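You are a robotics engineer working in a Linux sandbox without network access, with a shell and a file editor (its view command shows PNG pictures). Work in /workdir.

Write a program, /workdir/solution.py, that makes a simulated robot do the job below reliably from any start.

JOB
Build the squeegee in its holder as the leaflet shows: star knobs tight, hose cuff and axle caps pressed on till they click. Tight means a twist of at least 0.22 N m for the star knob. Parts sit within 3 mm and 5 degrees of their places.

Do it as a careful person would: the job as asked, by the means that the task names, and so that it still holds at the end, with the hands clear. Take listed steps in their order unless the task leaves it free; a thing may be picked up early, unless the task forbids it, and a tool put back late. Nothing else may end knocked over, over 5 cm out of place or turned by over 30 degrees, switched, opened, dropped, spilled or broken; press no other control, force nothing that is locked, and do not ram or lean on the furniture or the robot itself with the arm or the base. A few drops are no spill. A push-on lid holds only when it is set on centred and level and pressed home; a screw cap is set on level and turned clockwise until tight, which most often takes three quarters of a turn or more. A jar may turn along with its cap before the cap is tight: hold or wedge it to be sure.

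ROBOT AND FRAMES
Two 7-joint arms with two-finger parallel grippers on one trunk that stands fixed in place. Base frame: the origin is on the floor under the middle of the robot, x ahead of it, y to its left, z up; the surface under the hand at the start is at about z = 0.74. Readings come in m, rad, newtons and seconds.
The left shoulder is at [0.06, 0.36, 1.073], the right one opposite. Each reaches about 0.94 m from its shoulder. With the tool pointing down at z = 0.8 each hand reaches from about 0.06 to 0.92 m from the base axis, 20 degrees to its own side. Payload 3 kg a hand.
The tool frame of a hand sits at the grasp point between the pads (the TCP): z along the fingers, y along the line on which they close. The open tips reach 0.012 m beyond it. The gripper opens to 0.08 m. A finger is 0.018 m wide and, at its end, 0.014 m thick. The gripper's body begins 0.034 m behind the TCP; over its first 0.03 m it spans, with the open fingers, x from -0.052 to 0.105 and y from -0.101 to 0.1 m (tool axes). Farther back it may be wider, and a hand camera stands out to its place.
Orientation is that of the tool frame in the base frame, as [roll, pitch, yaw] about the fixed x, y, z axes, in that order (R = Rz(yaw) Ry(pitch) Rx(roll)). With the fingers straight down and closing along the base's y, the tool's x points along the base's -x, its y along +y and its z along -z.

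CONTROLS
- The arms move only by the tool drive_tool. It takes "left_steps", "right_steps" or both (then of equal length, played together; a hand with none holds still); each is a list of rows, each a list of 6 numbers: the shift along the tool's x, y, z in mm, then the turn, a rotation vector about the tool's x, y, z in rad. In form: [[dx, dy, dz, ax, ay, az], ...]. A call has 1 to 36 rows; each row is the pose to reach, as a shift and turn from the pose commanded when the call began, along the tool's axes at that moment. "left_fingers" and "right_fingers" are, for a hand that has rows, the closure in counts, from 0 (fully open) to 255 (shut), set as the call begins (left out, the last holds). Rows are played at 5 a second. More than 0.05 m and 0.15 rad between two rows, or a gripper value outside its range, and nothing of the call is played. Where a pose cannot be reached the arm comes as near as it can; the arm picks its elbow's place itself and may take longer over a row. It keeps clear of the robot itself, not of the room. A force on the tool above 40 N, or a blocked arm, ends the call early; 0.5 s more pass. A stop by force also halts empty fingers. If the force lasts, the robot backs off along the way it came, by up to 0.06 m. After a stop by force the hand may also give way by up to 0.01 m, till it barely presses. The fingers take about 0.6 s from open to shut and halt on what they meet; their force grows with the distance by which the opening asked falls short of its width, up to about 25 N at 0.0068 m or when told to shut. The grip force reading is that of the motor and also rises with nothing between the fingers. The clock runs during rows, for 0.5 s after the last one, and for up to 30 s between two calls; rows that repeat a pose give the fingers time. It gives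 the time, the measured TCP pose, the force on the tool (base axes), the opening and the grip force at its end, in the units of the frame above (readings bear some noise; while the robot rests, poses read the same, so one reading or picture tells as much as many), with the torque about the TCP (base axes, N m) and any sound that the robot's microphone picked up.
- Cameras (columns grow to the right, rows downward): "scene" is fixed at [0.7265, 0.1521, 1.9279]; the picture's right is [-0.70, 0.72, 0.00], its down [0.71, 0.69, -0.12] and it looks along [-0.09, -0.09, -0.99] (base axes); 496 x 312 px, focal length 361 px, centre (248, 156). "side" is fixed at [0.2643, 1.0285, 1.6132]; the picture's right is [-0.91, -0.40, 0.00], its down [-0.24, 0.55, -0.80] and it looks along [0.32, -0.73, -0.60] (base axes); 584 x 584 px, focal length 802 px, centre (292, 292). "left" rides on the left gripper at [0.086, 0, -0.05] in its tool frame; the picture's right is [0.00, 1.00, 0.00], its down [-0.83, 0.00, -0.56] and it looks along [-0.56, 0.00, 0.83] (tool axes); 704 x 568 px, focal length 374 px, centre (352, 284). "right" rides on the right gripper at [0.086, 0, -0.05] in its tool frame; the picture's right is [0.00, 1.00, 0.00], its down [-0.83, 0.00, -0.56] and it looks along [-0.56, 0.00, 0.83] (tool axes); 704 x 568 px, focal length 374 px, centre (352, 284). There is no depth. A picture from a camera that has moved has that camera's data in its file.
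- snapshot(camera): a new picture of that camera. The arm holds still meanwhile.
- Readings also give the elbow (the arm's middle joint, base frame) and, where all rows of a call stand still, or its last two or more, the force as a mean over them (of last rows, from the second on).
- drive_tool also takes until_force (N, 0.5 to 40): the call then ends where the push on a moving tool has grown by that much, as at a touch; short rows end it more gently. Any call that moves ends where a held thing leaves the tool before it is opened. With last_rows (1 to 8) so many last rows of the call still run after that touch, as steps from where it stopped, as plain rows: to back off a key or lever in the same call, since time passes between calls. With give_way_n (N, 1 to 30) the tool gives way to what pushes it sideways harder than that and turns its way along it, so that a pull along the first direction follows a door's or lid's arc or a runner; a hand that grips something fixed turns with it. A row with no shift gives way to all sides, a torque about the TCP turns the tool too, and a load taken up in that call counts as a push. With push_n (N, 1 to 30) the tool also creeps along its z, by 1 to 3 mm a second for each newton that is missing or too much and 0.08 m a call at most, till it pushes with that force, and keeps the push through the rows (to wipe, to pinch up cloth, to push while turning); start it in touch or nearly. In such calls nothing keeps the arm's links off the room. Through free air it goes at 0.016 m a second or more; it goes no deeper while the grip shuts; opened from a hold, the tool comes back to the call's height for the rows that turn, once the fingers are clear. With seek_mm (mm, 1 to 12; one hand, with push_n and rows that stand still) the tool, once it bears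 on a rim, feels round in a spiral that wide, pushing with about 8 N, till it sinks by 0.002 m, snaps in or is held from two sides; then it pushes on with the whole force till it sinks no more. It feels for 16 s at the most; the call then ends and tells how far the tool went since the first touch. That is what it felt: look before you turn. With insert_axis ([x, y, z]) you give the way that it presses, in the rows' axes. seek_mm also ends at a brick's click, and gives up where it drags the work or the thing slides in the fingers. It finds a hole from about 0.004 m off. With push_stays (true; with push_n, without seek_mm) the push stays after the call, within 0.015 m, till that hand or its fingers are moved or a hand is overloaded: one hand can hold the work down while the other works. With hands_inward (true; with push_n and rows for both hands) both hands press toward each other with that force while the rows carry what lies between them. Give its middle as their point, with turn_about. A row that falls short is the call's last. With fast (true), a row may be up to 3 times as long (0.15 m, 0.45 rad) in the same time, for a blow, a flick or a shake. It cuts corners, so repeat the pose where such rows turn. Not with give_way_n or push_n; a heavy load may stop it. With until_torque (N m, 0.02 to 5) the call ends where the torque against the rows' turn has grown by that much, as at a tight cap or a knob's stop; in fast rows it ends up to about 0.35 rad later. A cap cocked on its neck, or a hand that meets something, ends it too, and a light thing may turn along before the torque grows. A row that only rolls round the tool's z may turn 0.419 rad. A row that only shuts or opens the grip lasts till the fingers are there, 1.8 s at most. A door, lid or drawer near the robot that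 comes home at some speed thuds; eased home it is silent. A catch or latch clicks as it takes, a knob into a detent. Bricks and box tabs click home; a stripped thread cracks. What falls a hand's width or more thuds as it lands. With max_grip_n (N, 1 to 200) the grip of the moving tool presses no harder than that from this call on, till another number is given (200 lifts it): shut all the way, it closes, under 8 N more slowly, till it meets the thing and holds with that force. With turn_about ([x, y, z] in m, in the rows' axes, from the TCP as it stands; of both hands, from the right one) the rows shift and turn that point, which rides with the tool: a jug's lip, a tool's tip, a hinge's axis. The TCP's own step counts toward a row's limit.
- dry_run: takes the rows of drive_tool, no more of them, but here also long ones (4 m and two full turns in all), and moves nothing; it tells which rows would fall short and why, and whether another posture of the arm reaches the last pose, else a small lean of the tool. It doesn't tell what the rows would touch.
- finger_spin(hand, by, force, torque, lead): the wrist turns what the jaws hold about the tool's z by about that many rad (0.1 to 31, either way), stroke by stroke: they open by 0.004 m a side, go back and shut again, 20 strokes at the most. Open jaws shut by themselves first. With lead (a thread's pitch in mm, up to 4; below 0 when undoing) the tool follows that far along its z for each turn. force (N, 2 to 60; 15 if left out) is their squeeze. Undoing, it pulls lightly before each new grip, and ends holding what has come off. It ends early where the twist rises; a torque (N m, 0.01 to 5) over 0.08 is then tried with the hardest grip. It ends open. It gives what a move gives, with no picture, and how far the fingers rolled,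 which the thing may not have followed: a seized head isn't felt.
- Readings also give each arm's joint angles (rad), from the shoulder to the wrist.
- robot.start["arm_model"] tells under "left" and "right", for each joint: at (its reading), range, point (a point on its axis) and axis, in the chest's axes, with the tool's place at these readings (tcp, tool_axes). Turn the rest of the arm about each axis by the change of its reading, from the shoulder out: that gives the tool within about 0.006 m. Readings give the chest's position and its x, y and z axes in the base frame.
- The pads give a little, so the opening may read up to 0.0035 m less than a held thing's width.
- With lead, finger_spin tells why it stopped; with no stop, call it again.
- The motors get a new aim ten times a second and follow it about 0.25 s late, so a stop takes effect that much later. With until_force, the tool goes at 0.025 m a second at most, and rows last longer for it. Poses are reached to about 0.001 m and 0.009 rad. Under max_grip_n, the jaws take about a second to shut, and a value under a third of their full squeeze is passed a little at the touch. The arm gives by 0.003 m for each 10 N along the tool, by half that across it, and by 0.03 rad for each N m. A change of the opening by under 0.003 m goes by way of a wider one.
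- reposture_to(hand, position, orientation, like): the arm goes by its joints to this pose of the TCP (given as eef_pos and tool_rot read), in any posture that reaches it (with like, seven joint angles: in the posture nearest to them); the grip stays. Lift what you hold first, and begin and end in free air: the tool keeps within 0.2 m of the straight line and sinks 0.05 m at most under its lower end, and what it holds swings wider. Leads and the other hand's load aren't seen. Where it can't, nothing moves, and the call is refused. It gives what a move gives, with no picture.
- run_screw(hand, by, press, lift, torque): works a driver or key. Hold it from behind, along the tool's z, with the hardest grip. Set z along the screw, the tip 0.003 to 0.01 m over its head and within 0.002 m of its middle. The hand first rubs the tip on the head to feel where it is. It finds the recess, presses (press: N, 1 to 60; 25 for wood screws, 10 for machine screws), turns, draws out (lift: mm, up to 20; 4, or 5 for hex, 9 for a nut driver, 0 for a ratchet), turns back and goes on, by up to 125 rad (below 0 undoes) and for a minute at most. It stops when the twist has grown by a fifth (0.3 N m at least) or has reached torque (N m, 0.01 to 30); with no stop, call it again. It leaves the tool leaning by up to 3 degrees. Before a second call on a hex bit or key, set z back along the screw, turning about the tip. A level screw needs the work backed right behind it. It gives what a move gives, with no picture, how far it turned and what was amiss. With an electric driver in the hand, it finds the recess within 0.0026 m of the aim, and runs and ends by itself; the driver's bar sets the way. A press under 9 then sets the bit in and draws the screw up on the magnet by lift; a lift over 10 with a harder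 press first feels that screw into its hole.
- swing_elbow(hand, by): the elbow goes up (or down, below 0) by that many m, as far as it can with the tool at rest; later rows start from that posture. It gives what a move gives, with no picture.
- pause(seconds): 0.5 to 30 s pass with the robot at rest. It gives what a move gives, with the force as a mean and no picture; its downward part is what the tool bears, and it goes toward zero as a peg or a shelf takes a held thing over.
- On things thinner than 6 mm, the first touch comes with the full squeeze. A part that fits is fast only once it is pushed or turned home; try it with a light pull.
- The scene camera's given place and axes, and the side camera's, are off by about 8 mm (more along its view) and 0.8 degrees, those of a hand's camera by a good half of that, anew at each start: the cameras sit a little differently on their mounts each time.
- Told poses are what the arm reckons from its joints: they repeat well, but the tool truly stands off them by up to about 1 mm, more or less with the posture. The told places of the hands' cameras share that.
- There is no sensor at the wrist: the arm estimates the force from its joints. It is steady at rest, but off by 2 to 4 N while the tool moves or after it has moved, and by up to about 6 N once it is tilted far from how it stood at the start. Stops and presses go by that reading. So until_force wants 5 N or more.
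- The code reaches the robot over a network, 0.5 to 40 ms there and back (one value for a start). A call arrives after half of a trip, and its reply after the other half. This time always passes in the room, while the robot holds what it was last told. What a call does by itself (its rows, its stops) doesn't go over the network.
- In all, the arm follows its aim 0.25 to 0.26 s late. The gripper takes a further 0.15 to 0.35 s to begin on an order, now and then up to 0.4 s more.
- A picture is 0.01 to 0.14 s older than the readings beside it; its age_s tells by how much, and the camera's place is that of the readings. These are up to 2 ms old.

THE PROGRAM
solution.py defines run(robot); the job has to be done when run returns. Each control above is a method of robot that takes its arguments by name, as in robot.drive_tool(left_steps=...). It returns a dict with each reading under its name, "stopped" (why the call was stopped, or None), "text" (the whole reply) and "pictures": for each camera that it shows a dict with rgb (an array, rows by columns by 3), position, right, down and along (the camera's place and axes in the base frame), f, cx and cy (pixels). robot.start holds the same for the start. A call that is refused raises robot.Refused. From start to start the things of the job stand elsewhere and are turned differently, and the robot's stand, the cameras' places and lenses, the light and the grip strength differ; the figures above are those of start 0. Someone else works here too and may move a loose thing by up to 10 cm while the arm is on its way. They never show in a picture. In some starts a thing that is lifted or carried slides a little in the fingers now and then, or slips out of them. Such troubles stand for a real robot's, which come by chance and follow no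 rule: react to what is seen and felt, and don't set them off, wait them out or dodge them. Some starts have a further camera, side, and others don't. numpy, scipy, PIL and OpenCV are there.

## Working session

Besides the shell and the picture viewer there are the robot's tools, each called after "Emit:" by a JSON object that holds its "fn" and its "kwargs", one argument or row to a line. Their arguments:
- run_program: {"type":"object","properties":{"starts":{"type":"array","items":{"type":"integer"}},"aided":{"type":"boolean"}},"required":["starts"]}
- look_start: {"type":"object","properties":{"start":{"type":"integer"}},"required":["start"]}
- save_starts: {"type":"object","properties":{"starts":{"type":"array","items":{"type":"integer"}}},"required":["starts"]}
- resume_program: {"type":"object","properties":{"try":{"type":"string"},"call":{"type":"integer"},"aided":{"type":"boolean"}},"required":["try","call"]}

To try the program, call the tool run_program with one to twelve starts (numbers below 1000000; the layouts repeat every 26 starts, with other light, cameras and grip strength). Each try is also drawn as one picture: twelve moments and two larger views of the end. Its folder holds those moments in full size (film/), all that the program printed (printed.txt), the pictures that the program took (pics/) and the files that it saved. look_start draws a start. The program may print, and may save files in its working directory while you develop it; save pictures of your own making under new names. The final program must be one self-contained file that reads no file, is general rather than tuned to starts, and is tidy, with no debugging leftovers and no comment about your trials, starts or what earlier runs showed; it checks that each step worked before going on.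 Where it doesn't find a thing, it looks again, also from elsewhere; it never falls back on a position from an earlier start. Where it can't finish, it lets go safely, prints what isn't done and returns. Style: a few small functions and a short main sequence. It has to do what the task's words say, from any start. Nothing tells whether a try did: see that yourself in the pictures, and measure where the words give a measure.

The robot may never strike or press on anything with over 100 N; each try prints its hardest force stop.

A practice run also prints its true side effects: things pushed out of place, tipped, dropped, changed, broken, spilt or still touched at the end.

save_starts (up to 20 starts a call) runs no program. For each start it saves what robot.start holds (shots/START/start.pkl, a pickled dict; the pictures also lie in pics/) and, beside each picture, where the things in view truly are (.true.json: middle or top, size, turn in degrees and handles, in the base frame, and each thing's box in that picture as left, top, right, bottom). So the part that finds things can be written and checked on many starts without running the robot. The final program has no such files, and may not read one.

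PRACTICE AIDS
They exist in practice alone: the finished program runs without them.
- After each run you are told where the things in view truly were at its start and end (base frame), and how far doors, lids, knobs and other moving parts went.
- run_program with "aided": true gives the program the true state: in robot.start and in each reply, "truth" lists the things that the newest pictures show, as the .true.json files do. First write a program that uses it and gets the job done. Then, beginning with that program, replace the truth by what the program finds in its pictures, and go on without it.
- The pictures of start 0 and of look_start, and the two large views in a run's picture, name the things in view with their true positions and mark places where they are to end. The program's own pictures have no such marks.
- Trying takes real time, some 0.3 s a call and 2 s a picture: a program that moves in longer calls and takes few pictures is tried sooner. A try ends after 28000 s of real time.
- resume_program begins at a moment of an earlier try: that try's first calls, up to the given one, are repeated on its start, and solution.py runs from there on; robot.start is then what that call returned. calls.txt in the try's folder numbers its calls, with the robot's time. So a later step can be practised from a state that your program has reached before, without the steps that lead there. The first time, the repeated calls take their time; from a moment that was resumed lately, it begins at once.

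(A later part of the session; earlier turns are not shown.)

```bash
cd /workdir && cat src/30_vision.py
```

```text
# ---------------------------------------------------------------- seeing

BENCH = np.array([135.0, 163.0, 188.0], np.float32)
# Edges of a finger pad's outline: both ends (mm from the pad's face) and the normal in the picture.
PAD_EDGES = [((7.3, 1, 9.8), (7.3, 7, 9.8), (0, -1)),
             ((-8.75, 1, -6.3), (-8.75, 7, -6.3), (0, 1)),
             ((-8.75, 0, -5.5), (-8.75, 0, 0), (-0.94, 0.33)),
             ((-8.6, 0, 8.2), (-6, 0, 11.2), (-1, 0))]


def sample(image, pixels):
    pixels = pixels.astype(np.float32)
    return cv2.remap(image, pixels[..., 0], pixels[..., 1], cv2.INTER_LINEAR,
                     borderMode=cv2.BORDER_REPLICATE)


def hues(rgb):
    light = np.log(rgb + 4)
    return light[..., [0, 2]] - light[..., 1:2]


def bench_gain(picture):
    """Gains of R, G and B that give the bench its usual colour in this camera."""
    view = View(picture)
    patch, seen = view.from_above(cv2.blur(view.rgb, (5, 5)), TABLE, (0.76, picture["position"][1]), (0.16, 0.3), 0.008)
    hue = hues(patch[seen]) @ [1, 1j]
    commonest = max(hue[::5], key=lambda value: np.sum(abs(hue - value) < 0.03))
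    return BENCH / np.percentile(patch[seen][abs(hue - commonest) < 0.04], 65, axis=0)


def finger_pieces(width):
    """Convex pieces of both fingers in the tool frame."""
    tip = [(x, y, z) for x in (-0.0095, 0.0095) for y in (0, 0.0135) for z in (-0.006, 0.012)]
    shank = [(x, y, z) for x in (-0.0105, 0.0105)
             for y, z in ((0.008, -0.006), (0.0135, -0.006), (0.027, -0.022), (0.01, -0.036), (0.027, -0.036))]
    return [(np.array(piece) + [0, width / 2, 0]) * [1, side, 1] for piece in (tip, shank) for side in (-1, 1)]


class View:
    """A picture with its camera; that of a hand is white balanced and knows what is hidden."""

    def __init__(self, picture, hand=None):
        self.rgb = picture["rgb"].astype(np.float32)
        self.told = shift(*picture["position"])
        axes = np.array([picture["right"], picture["down"], picture["along"]]).T
        self.told[:3, :3] = Rotation.from_matrix(axes).as_matrix()
        self.focal, self.centre = picture["f"], np.array([picture["cx"], picture["cy"]]) - 0.5
        self.mount = hand.mount if hand else np.zeros(6)
        self.open = np.pad(np.ones(np.subtract(self.rgb.shape[:2], 6), np.uint8), 3)
        if hand:
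            self.tcp = hand.pose
            self.rgb *= hand.gain
            self.expose()
            self.hide(finger_pieces(hand.width), self.tcp, 3 if hand.mount.any() else 25)

    def expose(self):
        coarse = cv2.blur(self.rgb, (5, 5))[::5, ::5]
        bench = coarse[np.linalg.norm(hues(coarse) - hues(BENCH), axis=-1) < 0.05]
        if len(bench) > 300:
            self.rgb *= BENCH[1] / np.percentile(bench[:, 1], 65)

    @property
    def camera(self):
        return self.told @ twist(self.mount)

    def project(self, points, camera=None):
        local = apply(inv(self.camera if camera is None else camera), points)
        return local[..., :2] / np.maximum(local[..., 2:], 0.01) * self.focal + self.centre

    def ground(self, pixel, z):
        """The point at height z that is seen at this pixel."""
        camera = self.camera
        ray = camera[:3, :3] @ np.r_[(np.asarray(pixel) - self.centre) / self.focal, 1]
        return camera[:3, 3] + ray * (z - camera[2, 3]) / min(ray[2], -1e-6)

    def shows(self, pixels):
        return sample(self.open, pixels[None])[0] > 0

    def hulls(self, pieces, pose):
        """The outline in the picture of each piece, as its corners and their pixels."""
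        pixels = np.split(self.project(apply(pose, np.vstack(pieces))), np.cumsum([len(p) for p in pieces]))
        for corners, spots in zip(pieces, pixels):
            order = cv2.convexHull(spots.astype(np.float32), returnPoints=False)[:, 0]
            yield corners[order], spots[order]

    def paint(self, pieces, pose):
        mask = np.zeros_like(self.open)
        for _, spots in self.hulls(pieces, pose):
            cv2.fillConvexPoly(mask, np.round(spots * 16).astype(np.int32), 1, shift=4)
        return mask

    def hide(self, pieces, pose, margin=4):
        self.open[cv2.dilate(self.paint(pieces, pose), np.ones((2 * margin + 1,) * 2)) > 0] = 0

    def channel(self, weights):
        return cv2.GaussianBlur(self.rgb @ np.float32(weights), (0, 0), 0.8)

    def coloured(self, kind):
        """Mask of the pixels that have the colour of this kind of part."""
        rgb = cv2.GaussianBlur(self.rgb, (0, 0), 0.8)
        light, hue, wanted = rgb.mean(axis=-1), hues(rgb) @ [1, 1j], complex(*kind.hue)
        if abs(wanted) < 0.2:
            near = abs(hue - wanted) < kind.hue_spread
        else:
            near = (abs(hue) > 0.55 * abs(wanted)) & (abs(np.angle(hue / wanted)) < kind.hue_spread)
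        return (near & (light > kind.brightness[0]) & (light < kind.brightness[1])).astype(np.uint8) & self.open

    def from_above(self, image, z, middle, half, step):
        """The image laid on the plane at height z (rows along x), and where it is seen."""
        x, y = (m + np.arange(-round(h / step), round(h / step) + 1) * step for m, h in zip(middle, half))
        pixels = self.project(np.stack(np.broadcast_arrays(x[:, None], y[None], z), axis=-1))
        return sample(image, pixels), sample(self.open, pixels) > 0


def find_edges(image, pixels, normals, reach):
    """The steepest fall of the image along each normal: its offset in pixels and its steepness."""
    offsets = np.arange(-reach - 1, reach + 1.1, 0.5)
    lines = pixels[:, None] + offsets[:, None] * normals[:, None]
    along = (normals[:, ::-1] * [1, -1])[:, None]
    profile = sum(sample(image, lines + k * along) for k in (-1, 0, 1)) / 3
    fall, offsets = profile[:, :-2] - profile[:, 2:], offsets[1:-1]
    best = np.argmax((fall * np.exp(-0.5 * (offsets / reach) ** 2))[:, 1:-1], axis=1) + 1
    before, peak, after = (fall[np.arange(len(best)), best + k] for k in (-1, 0, 1))
    nudge = (before - after) / np.minimum(before - 2 * peak + after, -1e-6) / 4
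    return offsets[best] + np.clip(nudge, -0.5, 0.5), np.where(peak >= np.maximum(before, after), peak, 0)


def image_normals(view, pose, points, outward):
    """Normals in the picture of level edges with these outward directions."""
    pixels = view.project(apply(pose, points))
    along = view.project(apply(pose, points + 1e-4 * np.cross(outward, [0, 0, 1]))) - pixels
    out = view.project(apply(pose, points + 1e-4 * outward)) - pixels
    normals = along[:, ::-1] * [1, -1] / np.linalg.norm(along, axis=1, keepdims=True)
    return normals * np.sign(np.sum(normals * out, axis=1, keepdims=True))


def outline(view, kind, pose):
    """Points on the visible outline of a part, with their outward normals in the picture."""
    corners, spots = zip(*view.hulls(kind.pieces, pose))
    start, end = np.vstack(corners), np.vstack([np.roll(c, -1, axis=0) for c in corners])
    sides = np.vstack([np.roll(s, -1, axis=0) - s for s in spots])
    lengths = np.linalg.norm(sides, axis=1) + 1e-9
    counts = np.clip(np.ceil(lengths / 5), 1, 12).astype(int)
    index = np.repeat(np.arange(len(counts)), counts)
    share = (np.arange(len(index)) - (np.cumsum(counts) - counts)[index] + 0.5) / counts[index]
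    points = start[index] + share[:, None] * (end - start)[index]
    normals = (sides[:, ::-1] * [1, -1] / lengths[:, None])[index]
    pixels = view.project(apply(pose, points))
    outer = sample(view.paint(kind.pieces, pose) * 255, (pixels + 1.6 * normals)[None])[0] < 100
    points, normals = points[outer], normals[outer]
    for x, y, z, radius in kind.rims:
        rim = ring(radius, z) + [x, y, 0]
        points = np.vstack([points, rim])
        normals = np.vstack([normals, image_normals(view, pose, rim, -ring(1, 0))])
    return points, normals


def slot_edges(view, _, pose):
    """Points on the edges of the body's slots and pin holes, with normals toward the dark side."""
    points, outward = [], []
    y, across = np.linspace(-0.168, 0.168, 70), np.linspace(-0.0018, 0.0018, 6)
    for slot in (-SLOT_OFFSET, SLOT_OFFSET):
        for side in (-1, 1):
            points += [np.c_[sag(y) + slot + side * SLOT_HALF_WIDTH, y, 0 * y],
                       np.c_[sag(SLOT_END) + slot + across, side * SLOT_END + 0 * across, 0 * across]]
            outward += [-side * np.c_[1 + 0 * y, -y / ARC, 0 * y], np.tile([0, -side, 0], (len(across), 1))]
    points = np.vstack(points + [apply(on_arc(y), ring(PIN_RADIUS, 0, 20)) for y in PINS])
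    outward = np.vstack(outward + [-ring(1, 0, 20) for _ in PINS])
    behind = sample(view.paint(POST_PIECES, pose) * 255, view.project(apply(pose, points))[None])[0] > 0
    return points[~behind], image_normals(view, pose, points[~behind], outward[~behind])


def match_edges(view, image, kind, pose, reach, edges):
    """Model points, their normals, the pixels where edges were found, and which count."""
    points, normals = edges(view, kind, pose)
    pixels = view.project(apply(pose, points))
    shown = view.shows(pixels)
    if shown.sum() < 12:
        raise Setback("a part is out of sight")
    points, normals, pixels = points[shown], normals[shown], pixels[shown]
    offsets, steepness = find_edges(image, pixels, normals, reach)
    return points, normals, pixels + offsets[:, None] * normals, steepness > max(4, 0.15 * np.percentile(steepness, 80))


def fit(view, kind, pose, spread, frame=None, reaches=(8, 4, 2), edges=outline):
    """Fits a pose to the edges in a view; spread says how free it is along the frame's axes.

    Returns the pose and the share of the outline that lies on an edge of the picture.
    """
    image = view.channel(kind.contrast if kind else (1 / 3, 1 / 3, 1 / 3))
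    frame = pose if frame is None else frame
    spread, local, step = np.array(spread), inv(frame) @ pose, np.zeros(6)
    for reach in reaches:
        points, normals, found, clear = match_edges(view, image, kind, pose, reach, edges)

        def misses(trial):
            spots = view.project(apply(frame @ twist(trial * spread) @ local, points))
            return np.sum((spots - found) * normals, axis=1)

        slopes = np.array([misses(step + d) - misses(step - d) for d in 1e-3 * np.eye(6)]).T / 2e-3
        for _ in range(4):
            miss = misses(step)
            weighted = slopes.T * clear / (1 + (miss / (0.25 * reach + 0.2)) ** 2)
            step = step - np.linalg.solve(weighted @ slopes + np.eye(6), weighted @ miss + step)
        pose = frame @ twist(step * spread) @ local
    return pose, np.mean(clear & (abs(misses(step)) < 1.3))


def match_arc(view, image, z, bands):
    """The pose on the plane at z where the image is high along bands of (x, half width, half length, value)."""
    step, middle, half = 0.002, np.array([0.74, 0.0]), np.array([0.34, 0.65])
    plan, seen = view.from_above(image, z, middle, half, step)
    plan[~seen] = np.median(plan[seen])
    grid = np.stack(np.meshgrid(np.arange(-70, 71), np.arange(-125, 126), [0], indexing="ij"), axis=-1)[:, :, 0] * step
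    best = (-np.inf, None)
    for yaw in np.arange(-0.4, 0.41, 0.02):
        x, y, _ = apply(turn(z=-yaw), grid).transpose(2, 0, 1)
        pattern = np.zeros(x.shape, np.float32)
        for offset, half_width, half_length, value in bands:
            pattern[(abs(x - sag(y) - offset) < half_width) & (abs(y) < half_length)] = value
        pattern[pattern < 0] *= pattern[pattern > 0].sum() / -pattern[pattern < 0].sum()
        scores = cv2.filter2D(plan, -1, pattern / pattern[pattern > 0].sum(), borderType=cv2.BORDER_REPLICATE)
        cell = np.unravel_index(np.argmax(scores), scores.shape)
        if scores[cell] > best[0]:
            best = (scores[cell], shift(*(middle - half + np.array(cell) * step), z) @ turn(z=yaw))
    return best[1]


LEVEL = (0.02, 0.02, 0.0003, 0, 0, 0.2)     # spread of a part that stands on the bench


def find_body(view):
    bands = [(0, 0.042, 0.24, -1), (0, 0.03, 0.222, 1),
             (-SLOT_OFFSET, 0.003, SLOT_END, -4), (SLOT_OFFSET, 0.003, SLOT_END, -4)]
    guess = match_arc(view, view.channel(WHITE), TABLE + PLATE, bands)
    guesses = [slid(guess, by) for by in np.arange(-0.03, 0.031, 0.005)]
    fits = [fit(view, None, pose, (0.02, 0.02, 0.01, 0.01, 0.01, 0.1), reaches=(6, 4, 3, 2), edges=slot_edges)
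            for pose in guesses]
    return max(fits, key=lambda result: result[1])


def pad_edges(views, width):
    """Points on the outline of both finger pads (tool frame), their normals, and where they are seen."""
    image = -np.mean([view.channel((1 / 3,) * 3) for view in views], axis=0)
    shifts = np.stack(np.meshgrid(np.arange(-45, 46), np.arange(-45, 46)), axis=-1).reshape(-1, 1, 2)
    results = []
    for side in (-1, 1):
        points = np.vstack([np.linspace(a, b, 8) for a, b, _ in PAD_EDGES]) / 1000
        points = (points + [0, width / 2, 0]) * [1, side, 1]
        normals = np.repeat([normal for _, _, normal in PAD_EDGES], 8, axis=0) * [side, 1]
        trials = views[0].project(apply(views[0].tcp, points)) + shifts
        falls = sample(image, trials - 1.5 * normals) - sample(image, trials + 1.5 * normals)
        pixels = trials[np.argmax(np.minimum(falls, 30).sum(axis=1))]
        offsets, steepness = find_edges(image, pixels, normals, 2)
        results.append((points, normals, pixels + offsets[:, None] * normals, steepness > 4))
    return [np.concatenate(pair) for pair in zip(*results)]


def calibrate(hand, views):
    """Finds the camera's true mount and the body's pose from the slots and the finger pads."""
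    fits = [find_body(view) for view in views]
    sightings = [(view, match_edges(view, view.channel((1 / 3,) * 3), None, pose, 2, slot_edges))
                 for view, (pose, support) in zip(views, fits) if support > 0.4]
    if len(sightings) < 3:
        raise Setback("the body was not seen clearly")
    pads = pad_edges(views, hand.width)
    rough = max(fits, key=lambda result: result[1])[0]
    rough = shift(*rough[:2, 3], TABLE + PLATE) @ turn(z=heading(rough))
    spread = np.r_[[0.005] * 3, [0.008] * 3, 0.02, 0.02, 0.001, 1e-5, 1e-5, 0.05,
                   ([0.0004] * 3 + [0.001] * 3) * len(sightings)]

    def gaps(view, mount, pose, edges):
        points, normals, found, clear = edges
        spots = view.project(apply(pose, points), view.told @ twist(mount))
        return np.sum((spots - found) * normals, axis=1)[clear]

    def misses(trial):
        mount, offset, *errors = (trial * spread).reshape(-1, 6)
        slots = [0.4 * gaps(view, mount, rough @ twist(offset) @ twist(error), edges)
                 for (view, edges), error in zip(sightings, errors)]
        return np.concatenate([trial, gaps(views[0], mount, views[0].tcp, pads), *slots])

    solution = least_squares(misses, np.zeros(len(spread)), loss="soft_l1").x * spread
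    hand.mount, hand.body = solution[:6], rough @ twist(solution[6:12])


def match_ends(view, kind, pose):
    """Slides a long part along its arc to where it best covers its colour."""
    votes = 2.0 * view.coloured(kind) - view.open
    return max((slid(pose, by) for by in sorted(np.arange(-0.04, 0.041, 0.002), key=abs)),
               key=lambda trial: np.sum(votes * view.paint(kind.pieces, trial)))


def measure(view, kind, guess, spread=LEVEL, frame=None):
    """Fits a part near the guess, and scores it from 0 to 1 by its edges and its colour."""
    colour, best = view.coloured(kind), Part(kind, guess)
    for angle in (0, 0.42, -0.42) if kind is KNOB else (0,):
        try:
            pose, support = fit(view, kind, guess @ turn(z=angle), spread, frame)
        except Setback:
            continue
        shape = view.paint(kind.pieces, pose)
        near, far = (cv2.dilate(shape, np.ones((size, size))) for size in (7, 17))
        fill, spill = (np.sum(colour & area) / max(np.sum(view.open & area), 30) for area in (shape, far - near))
        score = support * min(fill / kind.fill, 1) * max(1 - 2 * spill, 0)
        if score > best.score:
            best = Part(kind, pose, score)
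    return best


def spot(view, kind):
    """The parts of this kind that stand on the bench in this view."""
    colour = view.coloured(kind).astype(np.float32)
    if kind not in ROUND:
        width = kind.grip_width / 2
        guess = match_arc(view, colour, TABLE + 0.9 * kind.height, [(0, width + 0.01, 0.19, -1), (0, width, 0.17, 1)])
        guesses = [match_ends(view, kind, measure(view, kind, at_height(guess, TABLE)).pose)]
    else:
        step, middle, half = 0.002, np.array([0.77, 0.0]), np.array([0.26, 0.76])
        plan, _ = view.from_above(colour, TABLE + 0.7 * kind.height, middle, half, step)
        size = round(kind.radius / step / 0.9) | 1
        scores = cv2.GaussianBlur(plan, (0, 0), 0.7 * size) - cv2.GaussianBlur(plan, (0, 0), 1.6 * size)
        peaks = np.argwhere((scores > 0.07) & (scores == cv2.dilate(scores, np.ones((2 * size + 1,) * 2))))
        guesses = [shift(*(middle - half + peak * step), TABLE) for peak in peaks]
    parts = [measure(view, kind, guess) for guess in guesses]
    return [part for part in parts if part.score > 0.45]
```

```bash
cd /workdir && cat src/40_survey.py src/45_plan.py src/48_check.py
```

```text
# ---------------------------------------------------------------- finding things

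class Job:
    """The two hands, the parts that lie loose on the bench and those that are built in."""

    def __init__(self, robot):
        readings = dict(robot.start)
        self.hands = [Hand(robot, name, readings) for name in ("left", "right")]
        self.loose = []
        self.built = []         # poses in the body's frame
        self.missed = None      # where the part now in work was last seen

    def use(self, hand):
        """Takes the other hand out of the way."""
        for other in self.hands:
            if other is not hand:
                other.park()
        return hand

    def beside_body(self):
        """The hand on whose side the body stands."""
        return self.use(self.hands[0 if self.hands[0].body[1, 3] > -0.02 else 1])

    def look_at_bench(self, hand):
        view = hand.look()
        view.hide(BODY_PIECES, hand.body)
        for part in self.built:
            view.hide(part.kind.pieces, hand.body @ part.pose)
        return view

    def notice(self, view, kinds):
        """Brings the list of loose parts up to date with a view."""
        seen = []
        for part in sorted((part for kind in kinds for part in spot(view, kind)), key=lambda part: -part.score):
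            if not any(same(part, other) for other in seen):
                seen.append(part)
        for part in seen:
            rivals = [other for other in self.loose if same(part, other)]
            if all(other.kind is part.kind or other.score < part.score for other in rivals):
                self.loose = [other for other in self.loose if other not in rivals] + [part]


def same(part, other):
    if part.kind in ROUND and other.kind in ROUND:
        return distance(part.pose, other.pose) < 0.7 * (part.kind.radius + other.kind.radius)
    return part.kind is other.kind


def overlook(hand, spot, yaw, pitch, span):
    """The tool pose from which the camera looks at a spot from this far away."""
    pose = tool((0, 0, 0), yaw, pitch)
    sight = apply(pose, [0.086, 0, -0.05]) + span * apply(pose, [-0.38, 0, 0.925])
    return within_reach(hand, shift(*(np.asarray(spot) - sight)) @ pose)


def within_reach(hand, pose):
    for _ in range(60):
        if not hand.reaches(pose):
            pose = shift(*0.01 * (hand.shoulder - pose[:3, 3]) * [1, 1, 0]) @ pose
    return pose


def learn_body(hand):
    """Looks at the body from several sides to calibrate the hand's camera."""
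    side = hand.side
    hand.travel(overlook(hand, (0.8, side * 0.08, TABLE + PLATE), -side * np.pi, 0.4, 0.3), width=0.08)
    views = [hand.look()]
    body, _ = find_body(views[0])
    for y, yaw, lean, height in ((0.05, 0, -0.3, 0.12), (0.12, np.pi / 2, 0, 0.1), (0.12, np.pi, 0.45, 0.085)):
        hand.go(within_reach(hand, tool(apply(body, [-0.02, side * y, height]), -side * yaw, lean)), settle=3)
        views.append(hand.look())
    calibrate(hand, views)


def scan(job, hand, x, y, span=0.36):
    """Looks down at a place on the bench and notes the small parts there."""
    job.use(hand).travel(overlook(hand, (x, y, TABLE), -hand.side * np.pi, 0.4, span), width=0.08)
    job.notice(job.look_at_bench(hand), ROUND)


def survey(job):
    for hand in job.hands[::-1]:
        learn_body(job.use(hand))
        for y in (0.13, 0.45):
            scan(job, hand, *apply(hand.body, (-0.025, hand.side * y, 0))[:2])


def find_round(job, kind):
    """The leftmost loose part of a kind; looks all over the bench while none is known."""
    places = [apply(job.hands[0].body, (x, side * y, 0))[:2]
              for x in (-0.11, 0.07) for y in (0.3, 0.06, 0.52) for side in (1, -1)]
    while not (parts := [part for part in job.loose if part.kind is kind]):
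        if not places:
            raise Setback(f"no {kind.name} was found")
        x, y = places.pop(0)
        scan(job, job.hands[int(y < 0)], x, y, 0.28)
    return max(parts, key=lambda part: part.pose[1, 3])


def find_arc(job, hand, kind):
    """Looks for a strip or the cover, from more than one place if need be."""
    for x, y, span in ((-0.125, 0.0, 0.34), (-0.07, 0.12, 0.4), (-0.15, -0.1, 0.4)):
        place = apply(hand.body, (x, hand.side * y, -PLATE))
        hand.travel(overlook(hand, place, -hand.side * np.pi, 0.4, span), width=0.08)
        job.loose = [part for part in job.loose if part.kind in ROUND]
        job.notice(job.look_at_bench(hand), ARCS[ARCS.index(kind):])
        for part in job.loose:
            if part.kind is kind:
                job.loose.remove(part)
                return part
    raise Setback(f"the {kind.name} was not found")


# ---------------------------------------------------------------- choosing a grip

LEANS = np.arange(0.1, 0.81, 0.1)
YAWS = np.arange(-12, 13) * np.pi / 12


def hand_points(opening):
    """Points on the underside of a hand, in the tool frame."""
    a = opening * 500
    slabs = [(-9, 9, a, a + 13.5, z) for z in (12, 3, -6)] + [(-10, 10, a + 8, a + 20, -14), (-10, 10, a + 8, a + 27, -22)]
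    slabs += [(-16, 16, 0, 101, -34), (-21, 21, 0, 101, -50), (-30, 30, 0, 101, -66), (-52, -30, 0, 16, -44),
              (72, 105, 0, 20, -47)]
    return np.array([(x, side * y, z) for x0, x1, y0, y1, z in slabs for side in (-1, 1)
                     for x in np.linspace(x0, x1, 5) for y in np.linspace(y0, y1, int((y1 - y0) / 6) + 2)]) / 1000


def columns(pose, radius, top, half_length=0.0):
    """Upright columns (x, y, radius, top) that cover a round thing or an arc."""
    span = max(half_length - radius, 0)
    y = np.linspace(-span, span, int(span / 0.005) + 1)
    return [(*point[:2], radius, point[2]) for point in apply(pose, np.c_[sag(y), y, top + 0 * y])]


def obstacles(job, hand, but=None):
    body = hand.body
    found = columns(body, 0.032, 0, 0.225) + columns(body, 0.043, -0.042, 0.2)
    for y, radius, top in POSTS:
        found += columns(body @ on_arc(y), radius, top)
    for part in job.loose + [Part(part.kind, body @ part.pose) for part in job.built]:
        kind = part.kind
        if part is not but:
            found += (columns(part.pose, kind.radius, kind.height) if kind in ROUND
                      else columns(part.pose, kind.grip_width / 2, kind.height, 0.17))
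    return np.array(found)


def clearance(points, pose, things):
    """The least gap between a hand and the things; passing just over one counts as 4 mm."""
    points = apply(pose, points)
    things = things[np.linalg.norm(things[:, :2] - pose[:2, 3], axis=1) < 0.17]
    points = points[points[:, 2] < things[:, 3].max(initial=0) + 0.01]
    beside = np.linalg.norm(points[:, None, :2] - things[:, :2], axis=-1) - things[:, 2]
    return np.maximum(beside, points[:, 2:] - things[:, 3] + 0.004).min(initial=0.014)


def room(own, things):
    """The gap on the bench between two sets of columns, up to one that is ample."""
    gaps = np.linalg.norm(np.array(own)[:, None, :2] - things[:, :2], axis=-1) - things[:, 2]
    return min(gaps.min() - own[0][2], 0.055)


def round_grip(kind, place, yaw, lean):
    """The tool pose with the middle of the pads on the axis of a part that stands at this place."""
    height = kind.grip_height + 0.009 * (np.cos(lean) + abs(np.sin(lean)))
    return tool(place[:3, 3] + [0, 0, height], yaw, lean) @ shift(z=-0.003)


@dataclass
class Stance:
    cost: float
    pose: np.ndarray = None
    opening: float = 0.0
    drop: float = 0.0


def best_stance(hand, kind, place, things, lean, yaws, options):
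    """The best way to have the fingers round a part; options are (play, drop, cost)."""
    best, facing = Stance(np.inf), hand.facing(place[:3, 3])
    poses = [(round_grip(kind, place, facing + yaw, lean), 0.3 * (1 - np.cos(yaw))) for yaw in yaws]
    poses = [(pose, cost) for pose, cost in poses if hand.reaches(pose)]
    for play, drop, extra in options:
        points = hand_points(kind.grip_width + play)
        for pose, cost in poses:
            if cost + extra < best.cost:
                gap = clearance(points, raised(pose, drop), things)
                cost += extra + 150 * max(0.0045 - gap, 0) + 600 * max(0.002 - gap, 0)
                if cost < best.cost:
                    best = Stance(cost, raised(pose, drop), kind.grip_width + play, drop)
    return best


def pick_stance(hand, part, things, lean):
    yaws = YAWS
    if part.kind is KNOB:
        yaws = heading(part.pose) - np.pi / 2 - hand.facing(part.pose[:3, 3]) + np.arange(10) * np.pi / 5
    return best_stance(hand, part.kind, part.pose, things, lean, yaws, [(0.016, 0, 0), (0.008, 0, 0.3)])


def put_stance(hand, kind, place, things, lean):
    drops, yaws = (0,) if kind in (KNOB, CUFF, CAP) else (0, 0.004, 0.008, 0.012), YAWS
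    if kind is KNOB and place[2, 3] > TABLE:
        facing = hand.facing(place[:3, 3])
        yaws = [yaw for yaw in np.arange(0, 1.3, 0.05) if hand.reaches(round_grip(kind, place, facing + yaw - STROKE, lean))]
    return best_stance(hand, kind, place, things, lean, yaws, [(0.006, drop, 60 * drop) for drop in drops])


def plan_carry(job, part, place_for):
    """The hand and the lean with which a part is best carried, and what that costs."""
    plans = []
    for hand in job.hands:
        things = obstacles(job, hand, part)
        for lean in LEANS:
            cost = lean + pick_stance(hand, part, things, lean).cost
            if cost < min((plan[0] for plan in plans), default=np.inf):
                plans.append((cost + put_stance(hand, part.kind, place_for(hand), things, lean).cost, hand, lean))
    return min(plans, key=lambda plan: plan[0], default=(np.inf, None, None))


def free_place(job, but=None):
    """The emptiest place on the bench that both hands reach."""
    things, body = obstacles(job, job.hands[0], but), job.hands[0].body
    places = [shift(body[0, 3] - x, y, TABLE) for x in (0.15, 0.13, 0.17) for y in (0, 0.03, -0.03, 0.06, -0.06, 0.1, -0.1)]
    return max(places, key=lambda place: room(columns(place, 0, 0), things))


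# ---------------------------------------------------------------- checking

def in_fingers(hand, view, kind, held, spread):
    """Measures how a part sits in the fingers; one that has slid is not used as it is."""
    pose, support = fit(view, kind, hand.pose @ held, spread, hand.pose)
    slip = untwist(inv(hand.pose) @ pose @ inv(held))
    if support < 0.45 or np.linalg.norm(slip[:3]) > 0.0028 or np.linalg.norm(slip[3:]) > 0.045:
        raise Setback(f"the {kind.name} has slid in the fingers")
    view.hide(kind.pieces, pose)
    return inv(hand.pose) @ pose


def on_body(view, hand, kind, seat, spread):
    """Measures a part at its seat, leaving out the post that stands up through it."""
    for y, radius, top in POSTS:
        rim = seat[2, 3] + kind.height
        if kind in ROUND and kind not in (KNOB, CAP) and abs(y - seat[1, 3]) < 0.01 and rim < top:
            view.hide([np.vstack([ring(radius, rim), ring(radius, top + 0.008 * (y == 0))])], hand.body @ on_arc(y), 2)
    return measure(view, replace(kind, pieces=SHOWING[kind]) if kind in SHOWING else kind, hand.body @ seat, spread)


def is_seated(hand, kind, seat):
    spread = (0.001, 0.001, 0.005, 0.02, 0.02, 0.2) if kind in ROUND else (0.001, 0.002, 0.02, 0.1, 0.02, 0.004)
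    part = on_body(hand.look(), hand, kind, seat, spread)
    off = untwist(inv(hand.body @ seat) @ part.pose)
    return part.score > 0.25 and off[2] < 0.0035 and abs(off[3]) < (0.08 if kind in ROUND else 0.03)


def leave_seated(hand, kind, seat, play):
    """Lets go and looks; a part that is not home is taken up again."""
    pose, source = hand.aim, hand.source
    hand.let_go(play)
    if not is_seated(hand, kind, seat):
        hand.feel(pose)
        hand.take(kind)
        hand.source = source
        raise Setback(f"the {kind.name} did not go home")
```

```bash
cd /workdir && cat src/50_arcs.py
```

```text
# ---------------------------------------------------------------- the strips and the cover

OVER_NECK = NECK_TOP + 0.012


def arc_grip(hand, y, z, depth, lean=0.0, roll=0.0):
    """The tool's pose in an arc's frame, closing across it with the camera toward its end."""
    y *= hand.side
    return (on_arc(y, z) @ turn(z=-np.arcsin(y / ARC)) @ turn(y=-roll)
            @ tool((0, 0, 0), -hand.side * np.pi / 2, lean) @ shift(z=-depth))


def pick_arc(job, hand, part, grip, opening, squeeze=200):
    """Looks at a long part from close by and grips it. Returns how it is held."""
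    hand.travel(within_reach(hand, part.pose @ arc_grip(hand, 0.098, part.kind.height + 0.07, 0)), width=0.08)
    part = measure(job.look_at_bench(hand), part.kind, part.pose)
    if part.score < 0.35:
        raise Setback(f"the {part.kind.name} is not where it was")
    hand.go(raised(part.pose @ grip, 0.07), raised(part.pose @ grip, 0.025), width=opening)
    if hand.feel(part.pose @ grip):
        raise Setback(f"the fingers struck the {part.kind.name}")
    hand.take(part.kind, squeeze)
    return inv(hand.pose) @ part.pose


def drag_strip(job, hand, strip):
    """Drags a strip away from its neighbours, by whatever spot the fingers fit round."""
    things, points = obstacles(job, hand), hand_points(0.018)
    grips = [arc_grip(hand, y, 0.0445, 0.008) for y in sorted(np.linspace(-0.174, 0.174, 31), key=abs)]
    grip = max(grips, key=lambda grip: min(clearance(points, strip.pose @ grip, things), 0.004))
    back = np.clip(hand.body[0, 3] - 0.232 - strip.pose[0, 3], -0.04, 0)
    moves = [shift(x, y) for x in np.arange(back, 0.041, 0.01) for y in (0, 0.03, -0.03)]
    move = max(moves, key=lambda move: room(columns(move @ strip.pose, 0.005, 0, 0.17), things))
    pick_arc(job, hand, strip, grip, 0.018)
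    hand.go(move @ raised(hand.aim, 0.001), pace=0.01)
    hand.let_go()


def fit_strip(job, kind, seat):
    """Lowers a strip into its slot, one end first. A far slot needs a slanting grip."""
    hand = job.beside_body()
    grip, opening, short, squeeze = arc_grip(hand, 0.098, 0.0445, 0.008), 0.022, 0.001, 200
    if not hand.reaches(hand.body @ seat @ grip):
        grip, opening, short, squeeze = arc_grip(hand, 0.098, 0.0445, 0.0092, roll=0.7), 0.028, 0.016, 12
    strip = find_arc(job, hand, kind)
    if clearance(hand_points(opening), strip.pose @ grip, obstacles(job, hand)) < 0.001:
        drag_strip(job, hand, strip)
        strip = find_arc(job, hand, kind)
    held = pick_arc(job, hand, strip, grip, opening, squeeze)
    nose_down = turn(x=-0.03 * hand.side)
    hand.travel(raised(hand.body @ seat @ nose_down @ inv(held), 0.052), height=TRAVEL - 0.024, pace=0.03)
    view = hand.look()
    held = in_fingers(hand, view, kind, held, (0.005, 0.0004, 0.003, 0.04, 0.05, 0.008))
    body, support = fit(view, None, hand.body, (0.001, 0.001, 0.0003, 0, 0, 0.004), reaches=(4, 2), edges=slot_edges)
    goal = (body if support > 0.35 else hand.body) @ seat
    hand.trim(raised(goal @ nose_down @ inv(held), 0.048))
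    goal = goal @ inv(held)
    hand.feel(raised(hand.aim, -0.018), raised(goal, 0.02), raised(goal, short), pace=0.003)
    if hand.pose[2, 3] > goal[2, 3] + 0.028:
        raise Setback(f"the {kind.name} did not enter its slot")
    leave_seated(hand, kind, seat, 0.008)


def draw_cover(hand, cover):
    """Draws the cover clear of the body with one finger in its middle hole."""
    pose = tool(cover.pose[:3, 3] + [0, 0, 0.0045], 0, -0.2, hand.side * 0.12) @ shift(0, hand.side * 0.0468, -0.012)
    hand.travel(raised(pose, 0.02), width=0.08)
    if not hand.feel(pose):
        hand.feel(shift(hand.body[0, 3] - 0.155 - cover.pose[0, 3]) @ pose, force=15, pace=0.005)
    hand.go(raised(hand.aim, 0.03), settle=0)


def fit_cover(job, kind, seat):
    """Lowers the cover over the neck. Over a far body it is held tilted and slides the last bit."""
    hand = job.beside_body()
    cover = find_arc(job, hand, kind)
    if cover.pose[0, 3] > hand.body[0, 3] - 0.138:
        draw_cover(hand, cover)
        cover = find_arc(job, hand, kind)
    if cover.pose[0, 3] > hand.body[0, 3] - 0.138:
        raise Setback("the cover lies too near the body")
    grips = [arc_grip(hand, 0, 0.0015 + 0.009 * (np.cos(lean) - np.sin(lean)), 0.003, lean)
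             for lean in (0, -0.12, -0.24, -0.35)]
    ways = [(raised(hand.body @ seat, 0 if tilt < 0.07 else 0.025) @ turn(y=-tilt), grip)
            for tilt in np.arange(0, 0.6, 0.02) for grip in grips]
    goal, grip = next((way for way in ways if hand.reaches(way[0] @ way[1])), ways[-1])
    held = pick_arc(job, hand, cover, grip, 0.075)
    hand.travel(at_height(goal, TABLE + PLATE + OVER_NECK) @ inv(held), height=TRAVEL - 0.03, pace=0.03)
    held = in_fingers(hand, hand.look(), kind, held, (0.0005, 0.0004, 0.001, 0.03, 0.1, 0.008))
    hand.trim(at_height(goal, TABLE + PLATE + NECK_TOP + 0.006) @ inv(held))
    hand.feel(goal @ inv(held), pace=0.002)
    if (hand.pose @ held)[2, 3] > goal[2, 3] + 0.005:
        raise Setback("the cover did not go over the studs")
    leave_seated(hand, kind, seat, 0.015)
```

```bash
cd /workdir && cat src/60_round.py src/80_run.py dev/debug.py
```

```text
# ---------------------------------------------------------------- the round parts

def pick_round(job, part, place_for):
    """Looks at a round part from close by and grips it.

    Returns the hand, how it holds the part, and its stance at the place where the part is to go.
    """
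    kind = part.kind
    cost, hand, lean = plan_carry(job, part, place_for)
    job.loose.remove(part)
    job.missed = part.pose[:2, 3]
    if cost == np.inf:
        raise Setback(f"a {kind.name} is out of reach")
    stance = pick_stance(hand, part, obstacles(job, hand), lean)
    job.use(hand).travel(raised(stance.pose, 0.045), width=stance.opening)
    part = measure(job.look_at_bench(hand), kind, part.pose)
    part.pose = at_height(part.pose, TABLE)
    stance = pick_stance(hand, part, obstacles(job, hand), lean)
    if part.score < 0.3 or stance.pose is None:
        raise Setback(f"a {kind.name} is not where it was")
    hand.trim(raised(stance.pose, kind.height - kind.grip_height + 0.004), width=stance.opening)
    if hand.feel(stance.pose) and hand.pose[2, 3] > stance.pose[2, 3] + 0.003:
        raise Setback(f"the fingers struck something by the {kind.name}")
    hand.take(kind)
    held = inv(hand.pose) @ part.pose
    return hand, shift(y=-held[1, 3]) @ held, put_stance(hand, kind, place_for(hand), obstacles(job, hand), lean)


def hand_over(job, part):
    """Moves a part to the middle of the bench, where both hands reach it."""
    place = free_place(job, part)
    hand, held, stance = pick_round(job, part, lambda hand: place)
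    hand.travel(raised(stance.pose, 0.01), pace=0.035)
    hand.feel(raised(stance.pose, 0.0005), pace=0.002)
    part.pose = at_height(hand.pose @ held, TABLE)
    hand.let_go()
    job.loose.append(part)


def post_place(job, hand, view, kind, seat):
    """Where a seat is, corrected by the part that is already on its post."""
    for part in job.built:
        if part.kind is GUIDES.get(kind) and abs(part.pose[1, 3] - seat[1, 3]) < 0.01:
            seen = on_body(view, hand, part.kind, part.pose, (0.002, 0.002, 0.0005, 0, 0, 0))
            if seen.score > 0.4:
                return at_height(seen.pose, (hand.body @ seat)[2, 3])
    return hand.body @ seat


def bring(job, kind, seat):
    """Fetches a part and holds it just over its post. Returns the hand, the grip and the stance."""
    part = find_round(job, kind)
    if plan_carry(job, part, lambda hand: hand.body @ seat)[0] > 2.5:
        hand_over(job, part)
    hand, held, stance = pick_round(job, part, lambda hand: hand.body @ seat)
    place, things = hand.body @ seat, obstacles(job, hand)
    rise = things[np.linalg.norm(things[:, :2] - place[:2, 3], axis=1) < 0.002, 3].max() - place[2, 3]
    back = -kind.radius * stance.pose[:2, 0] * (kind in GUIDES)
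    hand.travel(shift(*back, max(rise + 0.012, OVER_NECK - seat[2, 3]) - stance.drop) @ stance.pose, pace=0.035)
    view = hand.look()
    held = in_fingers(hand, view, kind, held, (0.002, 0.0006, 0.002, 0.005, 0.02, 0.02))
    place = raised(post_place(job, hand, view, kind, seat), stance.drop)
    stance.pose = shift(*(place[:3, 3] - (stance.pose @ held)[:3, 3])) @ stance.pose
    hand.trim(raised(stance.pose, rise + 0.003 - stance.drop))
    return hand, held, stance


def lower(hand, kind, goal, slack):
    """Lowers the held part to within the slack of its goal, feeling for the hole where it bears."""
    for _ in range(3):
        hand.feel(at_height(hand.aim, goal[2, 3]), pace=0.002)
        if hand.pose[2, 3] < goal[2, 3] + slack or hand.clicked:
            return
        if not hand.seek():
            break
    raise Setback(f"the {kind.name} did not go on")


def fit_loose(job, kind, seat):
    """Sets on a part that only has to rest on its seat."""
    hand, _, stance = bring(job, kind, seat)
    lower(hand, kind, stance.pose, 0.0025)
    leave_seated(hand, kind, seat, 0.006)


def fit_snap(job, kind, seat):
    """Sets a part on and presses, harder each time, till it clicks."""
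    hand, _, stance = bring(job, kind, seat)
    lower(hand, kind, stance.pose, 0.007)
    for force in (12, 20, 28, 34):
        if not hand.clicked:
            hand.feel(raised(hand.aim, -0.018), force=force, pace=0.0015)
    if not hand.clicked:
        raise Setback(f"the {kind.name} did not click")
    hand.let_go()


def screw_down(hand, axis):
    """Turns the held knob stroke by stroke till a fresh grip can't turn it. Returns whether so."""
    start, floor = raised(hand.aim, -0.001), hand.aim[2, 3] - 0.0075

    def swung(angles):
        return [axis @ turn(z=-angle) @ inv(axis) @ at_height(start, max(floor, start[2, 3] - angle * LEAD))
                for angle in angles]

    for _ in range(50):
        tight = hand.play(swung([0, 0, *np.linspace(0, STROKE, 10)]), 0, until_torque=TIGHT)
        angle = -untwist(hand.aim @ inv(start))[5]
        if tight and angle < 0.2 and start[2, 3] < floor + 0.002:
            return True
        start = at_height(start, max(floor, start[2, 3] - angle * LEAD))
        hand.play([hand.aim] * 2 + swung(np.linspace(angle, 0, 4)[1:]), 0.045, fast=True)
    return False


def fit_knob(job, kind, seat):
    hand, held, stance = bring(job, kind, seat)
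    hand.feel(raised(stance.pose, 0.003), pace=0.002)
    if not screw_down(hand, shift(*(hand.pose @ held)[:3, 3])):
        hand.grip(0)
        raise Setback("a star knob did not tighten")
    leave_seated(hand, kind, seat, 0.01)


# ---------------------------------------------------------------- the job

STEPS = [(fit_strip, PLAIN, shift(-SLOT_OFFSET, 0, -0.04)),
         (fit_strip, NOTCHED, shift(SLOT_OFFSET, 0, -0.04)),
         (fit_cover, COVER, shift(z=0.009)),
         *((fit_loose, WASHER, on_arc(y, 0.018)) for y in STUDS),
         *((fit_knob, KNOB, on_arc(y, 0.026)) for y in STUDS),
         (fit_loose, GRID, shift(z=0.038)),
         (fit_loose, SEAL, shift(z=0.018)),
         (fit_snap, CUFF, shift(z=0.026)),
         *((fit_loose, BUSH, on_arc(y, 0.0)) for y in AXLES),
         *((fit_loose, WHEEL, on_arc(y, 0.0025)) for y in AXLES),
         *((fit_snap, CAP, on_arc(y, 0.021)) for y in AXLES)]


def put_back(hand):
    """Sets what the hand still holds down where it came from, and lifts the hand clear."""
    if hand.source is not None and hand.width > 0.003:
        hand.feel(raised(hand.aim, 0.01), force=30)
        if not hand.feel(at_height(hand.aim, max(hand.aim[2, 3], TRAVEL - 0.03)), force=15):
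            hand.travel(raised(hand.source, 0.02), pace=0.03)
            hand.feel(raised(hand.source, 0.0005), pace=0.002)
    hand.let_go()


def recover(job):
    """Frees the hands and looks again where the part in work was last seen."""
    for hand in job.hands:
        try:
            if hand.source is not None or hand.aim[2, 3] < TRAVEL:
                put_back(hand)
        except Setback:
            hand.let_go()
    if job.missed is not None:
        scan(job, job.hands[int(job.missed[1] < 0)], *job.missed, 0.28)


def attempt(job, step, *details, tries=8):
    """Does one step, beginning it afresh after a setback. Returns whether it worked."""
    for _ in range(tries):
        job.missed = None
        try:
            step(job, *details)
            return True
        except Setback as setback:
            print(f"Setback: {setback}.")
        with suppress(Setback):
            recover(job)
    return False


def build(job):
    for step, kind, seat in STEPS[len(job.built):]:
        if not attempt(job, step, kind, seat):
            return
        job.built.append(Part(kind, seat))


def run(robot):
    job = Job(robot)
    if attempt(job, survey):
        build(job)
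    for hand in job.hands:
        with suppress(Setback):
            hand.park()
    left = [kind.name for _, kind, _ in STEPS[len(job.built):]]
    print("Not done: " + ", ".join(left) if left else "The squeegee is built.")


# ======== dev hooks
import pickle, time, traceback, os, builtins
np.set_printoptions(precision=4, suppress=True, linewidth=200)
LOG = []; EVENTS = []; VERBOSE = [False]; HANDS = {}
def note(*a):
    t = HANDS['left'].readings['t'] if HANDS else 0
    line = f"[{t:.0f} c{CALLS[0]} v{len(LOG)-1} {time.time() - T0:.0f}] " + ' '.join(str(x) for x in a); EVENTS.append(line)
    with open('trace.txt', 'a') as f: f.write(line + '\n')
CALLS = [0]; T0 = time.time()
def mm(p): return np.round(untwist(p) * 1000, 1).tolist()
_init = Hand.__init__
def _i(self, robot, name, readings):
    _init(self, robot, name, readings); HANDS[name] = self
Hand.__init__ = _i
def _look(self):
    CALLS[0] += 1
    pic = self.robot.snapshot(camera=self.name)["pictures"][self.name]
    v = View(pic, self); v.index = len(LOG)
    import inspect
    LOG.append(dict({k: x for k, x in pic.items() if k != 'rgb'}, jpg=cv2.imencode('.png', pic['rgb'])[1] if SAVE_PICS else None, cam=self.name, tcp=self.pose, width=self.width, gain=self.gain, mount=self.mount, body=self.body, fits=[], tag=inspect.stack()[1].function, t=self.readings['t']))
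    return v
SAVE_PICS = False
Hand.look = _look
_fit = fit
def fit(view, kind, pose, *a, **k):
    r = _fit(view, kind, pose, *a, **k)
    if hasattr(view, 'index'):
        LOG[view.index]['fits'].append((kind.name if kind else 'body', pose, r[0], r[1]))
        if kind is None: note('  fit', kind.name if kind else 'body', 'sup %.2f' % r[1], 'at', np.round(r[0][:3, 3], 4).tolist(), 'moved', mm(inv(pose) @ r[0]))
    return r
_play = Hand.play
def _p(self, poses, width=None, **o):
    CALLS[0] += 1
    import inspect
    try: e = _play(self, poses, width, **dict(o))
    except Setback as x: note('REFUSED', x); raise
    r = self.readings
    extra = ' | '.join(l for l in r['text'].split('\n') if not l.startswith(('t:', 'left_', 'right_', 'chest', 'left j', 'right j')))
    who = '>'.join(f.function for f in inspect.stack()[1:3][::-1])
    o = {k: v for k, v in o.items() if k != 'insert_axis'}
    note(self.name[0], who, len(poses), 'w>%.4f' % width if width is not None else '', o or '', 'p', self.read('eef_pos').tolist(), 'miss', np.round(np.r_[self.pose[:3, 3] - poses[-1][:3, 3], untwist(self.pose @ inv(poses[-1]))[3:]] * 1000, 1).tolist(), 'F', self.read('ft_force').tolist(), 'T', self.read('ft_torque').tolist(), 'w', self.width, float(self.read('grip_force')), extra)
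    return e
Hand.play = _p
_measure = measure
def measure(view, kind, *a, **k):
    n = len(LOG[view.index]['fits']) if hasattr(view, 'index') else 0
    p = _measure(view, kind, *a, **k)
    if hasattr(view, 'index'):
        LOG[view.index]['fits'][n:] = [(kind.name, a[0], p.pose, p.score)]
    return p
def dump():
    pickle.dump(LOG, open('log.pkl', 'wb'))
_run = run
def print(*a, **k):
    note('PRINT', *a); builtins.print(*a, **k)
def run(robot):
    t0 = time.time()
    try: _run(robot)
    except Exception: 
        note(traceback.format_exc()); builtins.print(traceback.format_exc()[-400:])
    dump(); print('real s', round(time.time() - t0), 'cpu', round(time.process_time()))
ALL_KINDS = {k.name: k for k in (PLAIN, NOTCHED, COVER) + ROUND}
def mark(job, name):
    """saves the state so that a resumed try can go on from here"""
    st = dict(hands=[{k: v for k, v in h.__dict__.items() if k not in ('robot', 'readings')} for h in job.hands],
              loose=[(p.kind.name, p.pose, p.score) for p in job.loose], built=[(p.kind.name, p.pose, p.score) for p in job.built],
              readings={k: v for k, v in job.hands[0].readings.items() if k not in ('pictures', 'truth')}, calls=CALLS[0])
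    pickle.dump(st, open(f'state_{CALLS[0]}.pkl', 'wb')); note('MARK', name, CALLS[0]); dump()
def restore(robot, path):
    import base64; st = pickle.loads(base64.b64decode(path)); job = Job.__new__(Job); job.hands = []
    for d in st['hands']:
        h = Hand.__new__(Hand); h.__dict__.update(d); h.robot = robot; h.readings = st['readings']; h.readings.update({k: v for k, v in robot.start.items() if k in h.readings}); h.aim = h.pose if distance(h.aim, h.pose) > 0.0015 else h.aim; job.hands.append(h); HANDS[h.name] = h
    job.missed = None
    for h in job.hands: h.__dict__.setdefault('source', None); h.__dict__.setdefault('clicked', False)
    job.loose, job.built = ([Part(ALL_KINDS[n], p, s) for n, p, s in st[k]] for k in ('loose', 'built')); CALLS[0] = st['calls']
    return job
def truth_near(hand, place, r=0.03):
    CALLS[0] += 1
    t = hand.robot.snapshot(camera=hand.name).get('truth') or []
    if isinstance(t, dict): t = t.get('things', t)
    try: return [(x['name'], x['centre'], x.get('yaw'), x.get('tilt'), x.get('foot_top_z')) for x in t if 'centre' in x and np.hypot(x['centre'][0] - place[0, 3], x['centre'][1] - place[1, 3]) < r]
    except Exception: return str(t)[:400]
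START = os.getcwd().split('start')[-1]
_attempt = attempt
SKIP = []; TRUST = []
def attempt(job, step, *a, **k):
    name = a[0].name if a else 'survey'
    if a and a[0] in SKIP: return True
    note('STEP', len(job.built), name)
    if a: mark(job, f'before {len(job.built)} {name}')
    r = _attempt(job, step, *a, **k)
    if not a: note('LOOSE', len(job.loose), [(p.kind.name.split()[-1], *np.round(p.pose[:2, 3] * 1000).astype(int).tolist(), round(float(p.score), 2)) for p in job.loose])
    return r
_in_fingers = in_fingers
def in_fingers(hand, view, kind, held, spread):
    try: return _in_fingers(hand, view, kind, held, spread)
    finally:
        _, _, p, sc = [f for f in LOG[view.index]['fits'] if f[0] == kind.name][-1]; note('HELD', kind.name, round(float(sc), 2), mm(inv(hand.pose) @ p @ inv(held)))
_on_body = on_body
def on_body(view, hand, kind, seat, spread):
    p = _on_body(view, hand, kind, seat, spread); note('ONBODY', LOG[view.index]['tag'], kind.name, round(float(p.score), 2), mm(inv(hand.body @ seat) @ p.pose)); return p
_is_seated = is_seated
def is_seated(hand, kind, seat):
    r = _is_seated(hand, kind, seat)
    if not r: note('NOT SEATED', kind.name)
    return r or kind in TRUST
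_plan_carry = plan_carry
def plan_carry(job, part, place_for):
    r = _plan_carry(job, part, place_for); note('PLAN', part.kind.name, np.round(part.pose[:2, 3], 3), round(r[0], 2), r[1] and r[1].name, r[2] and round(r[2], 2)); return r
```

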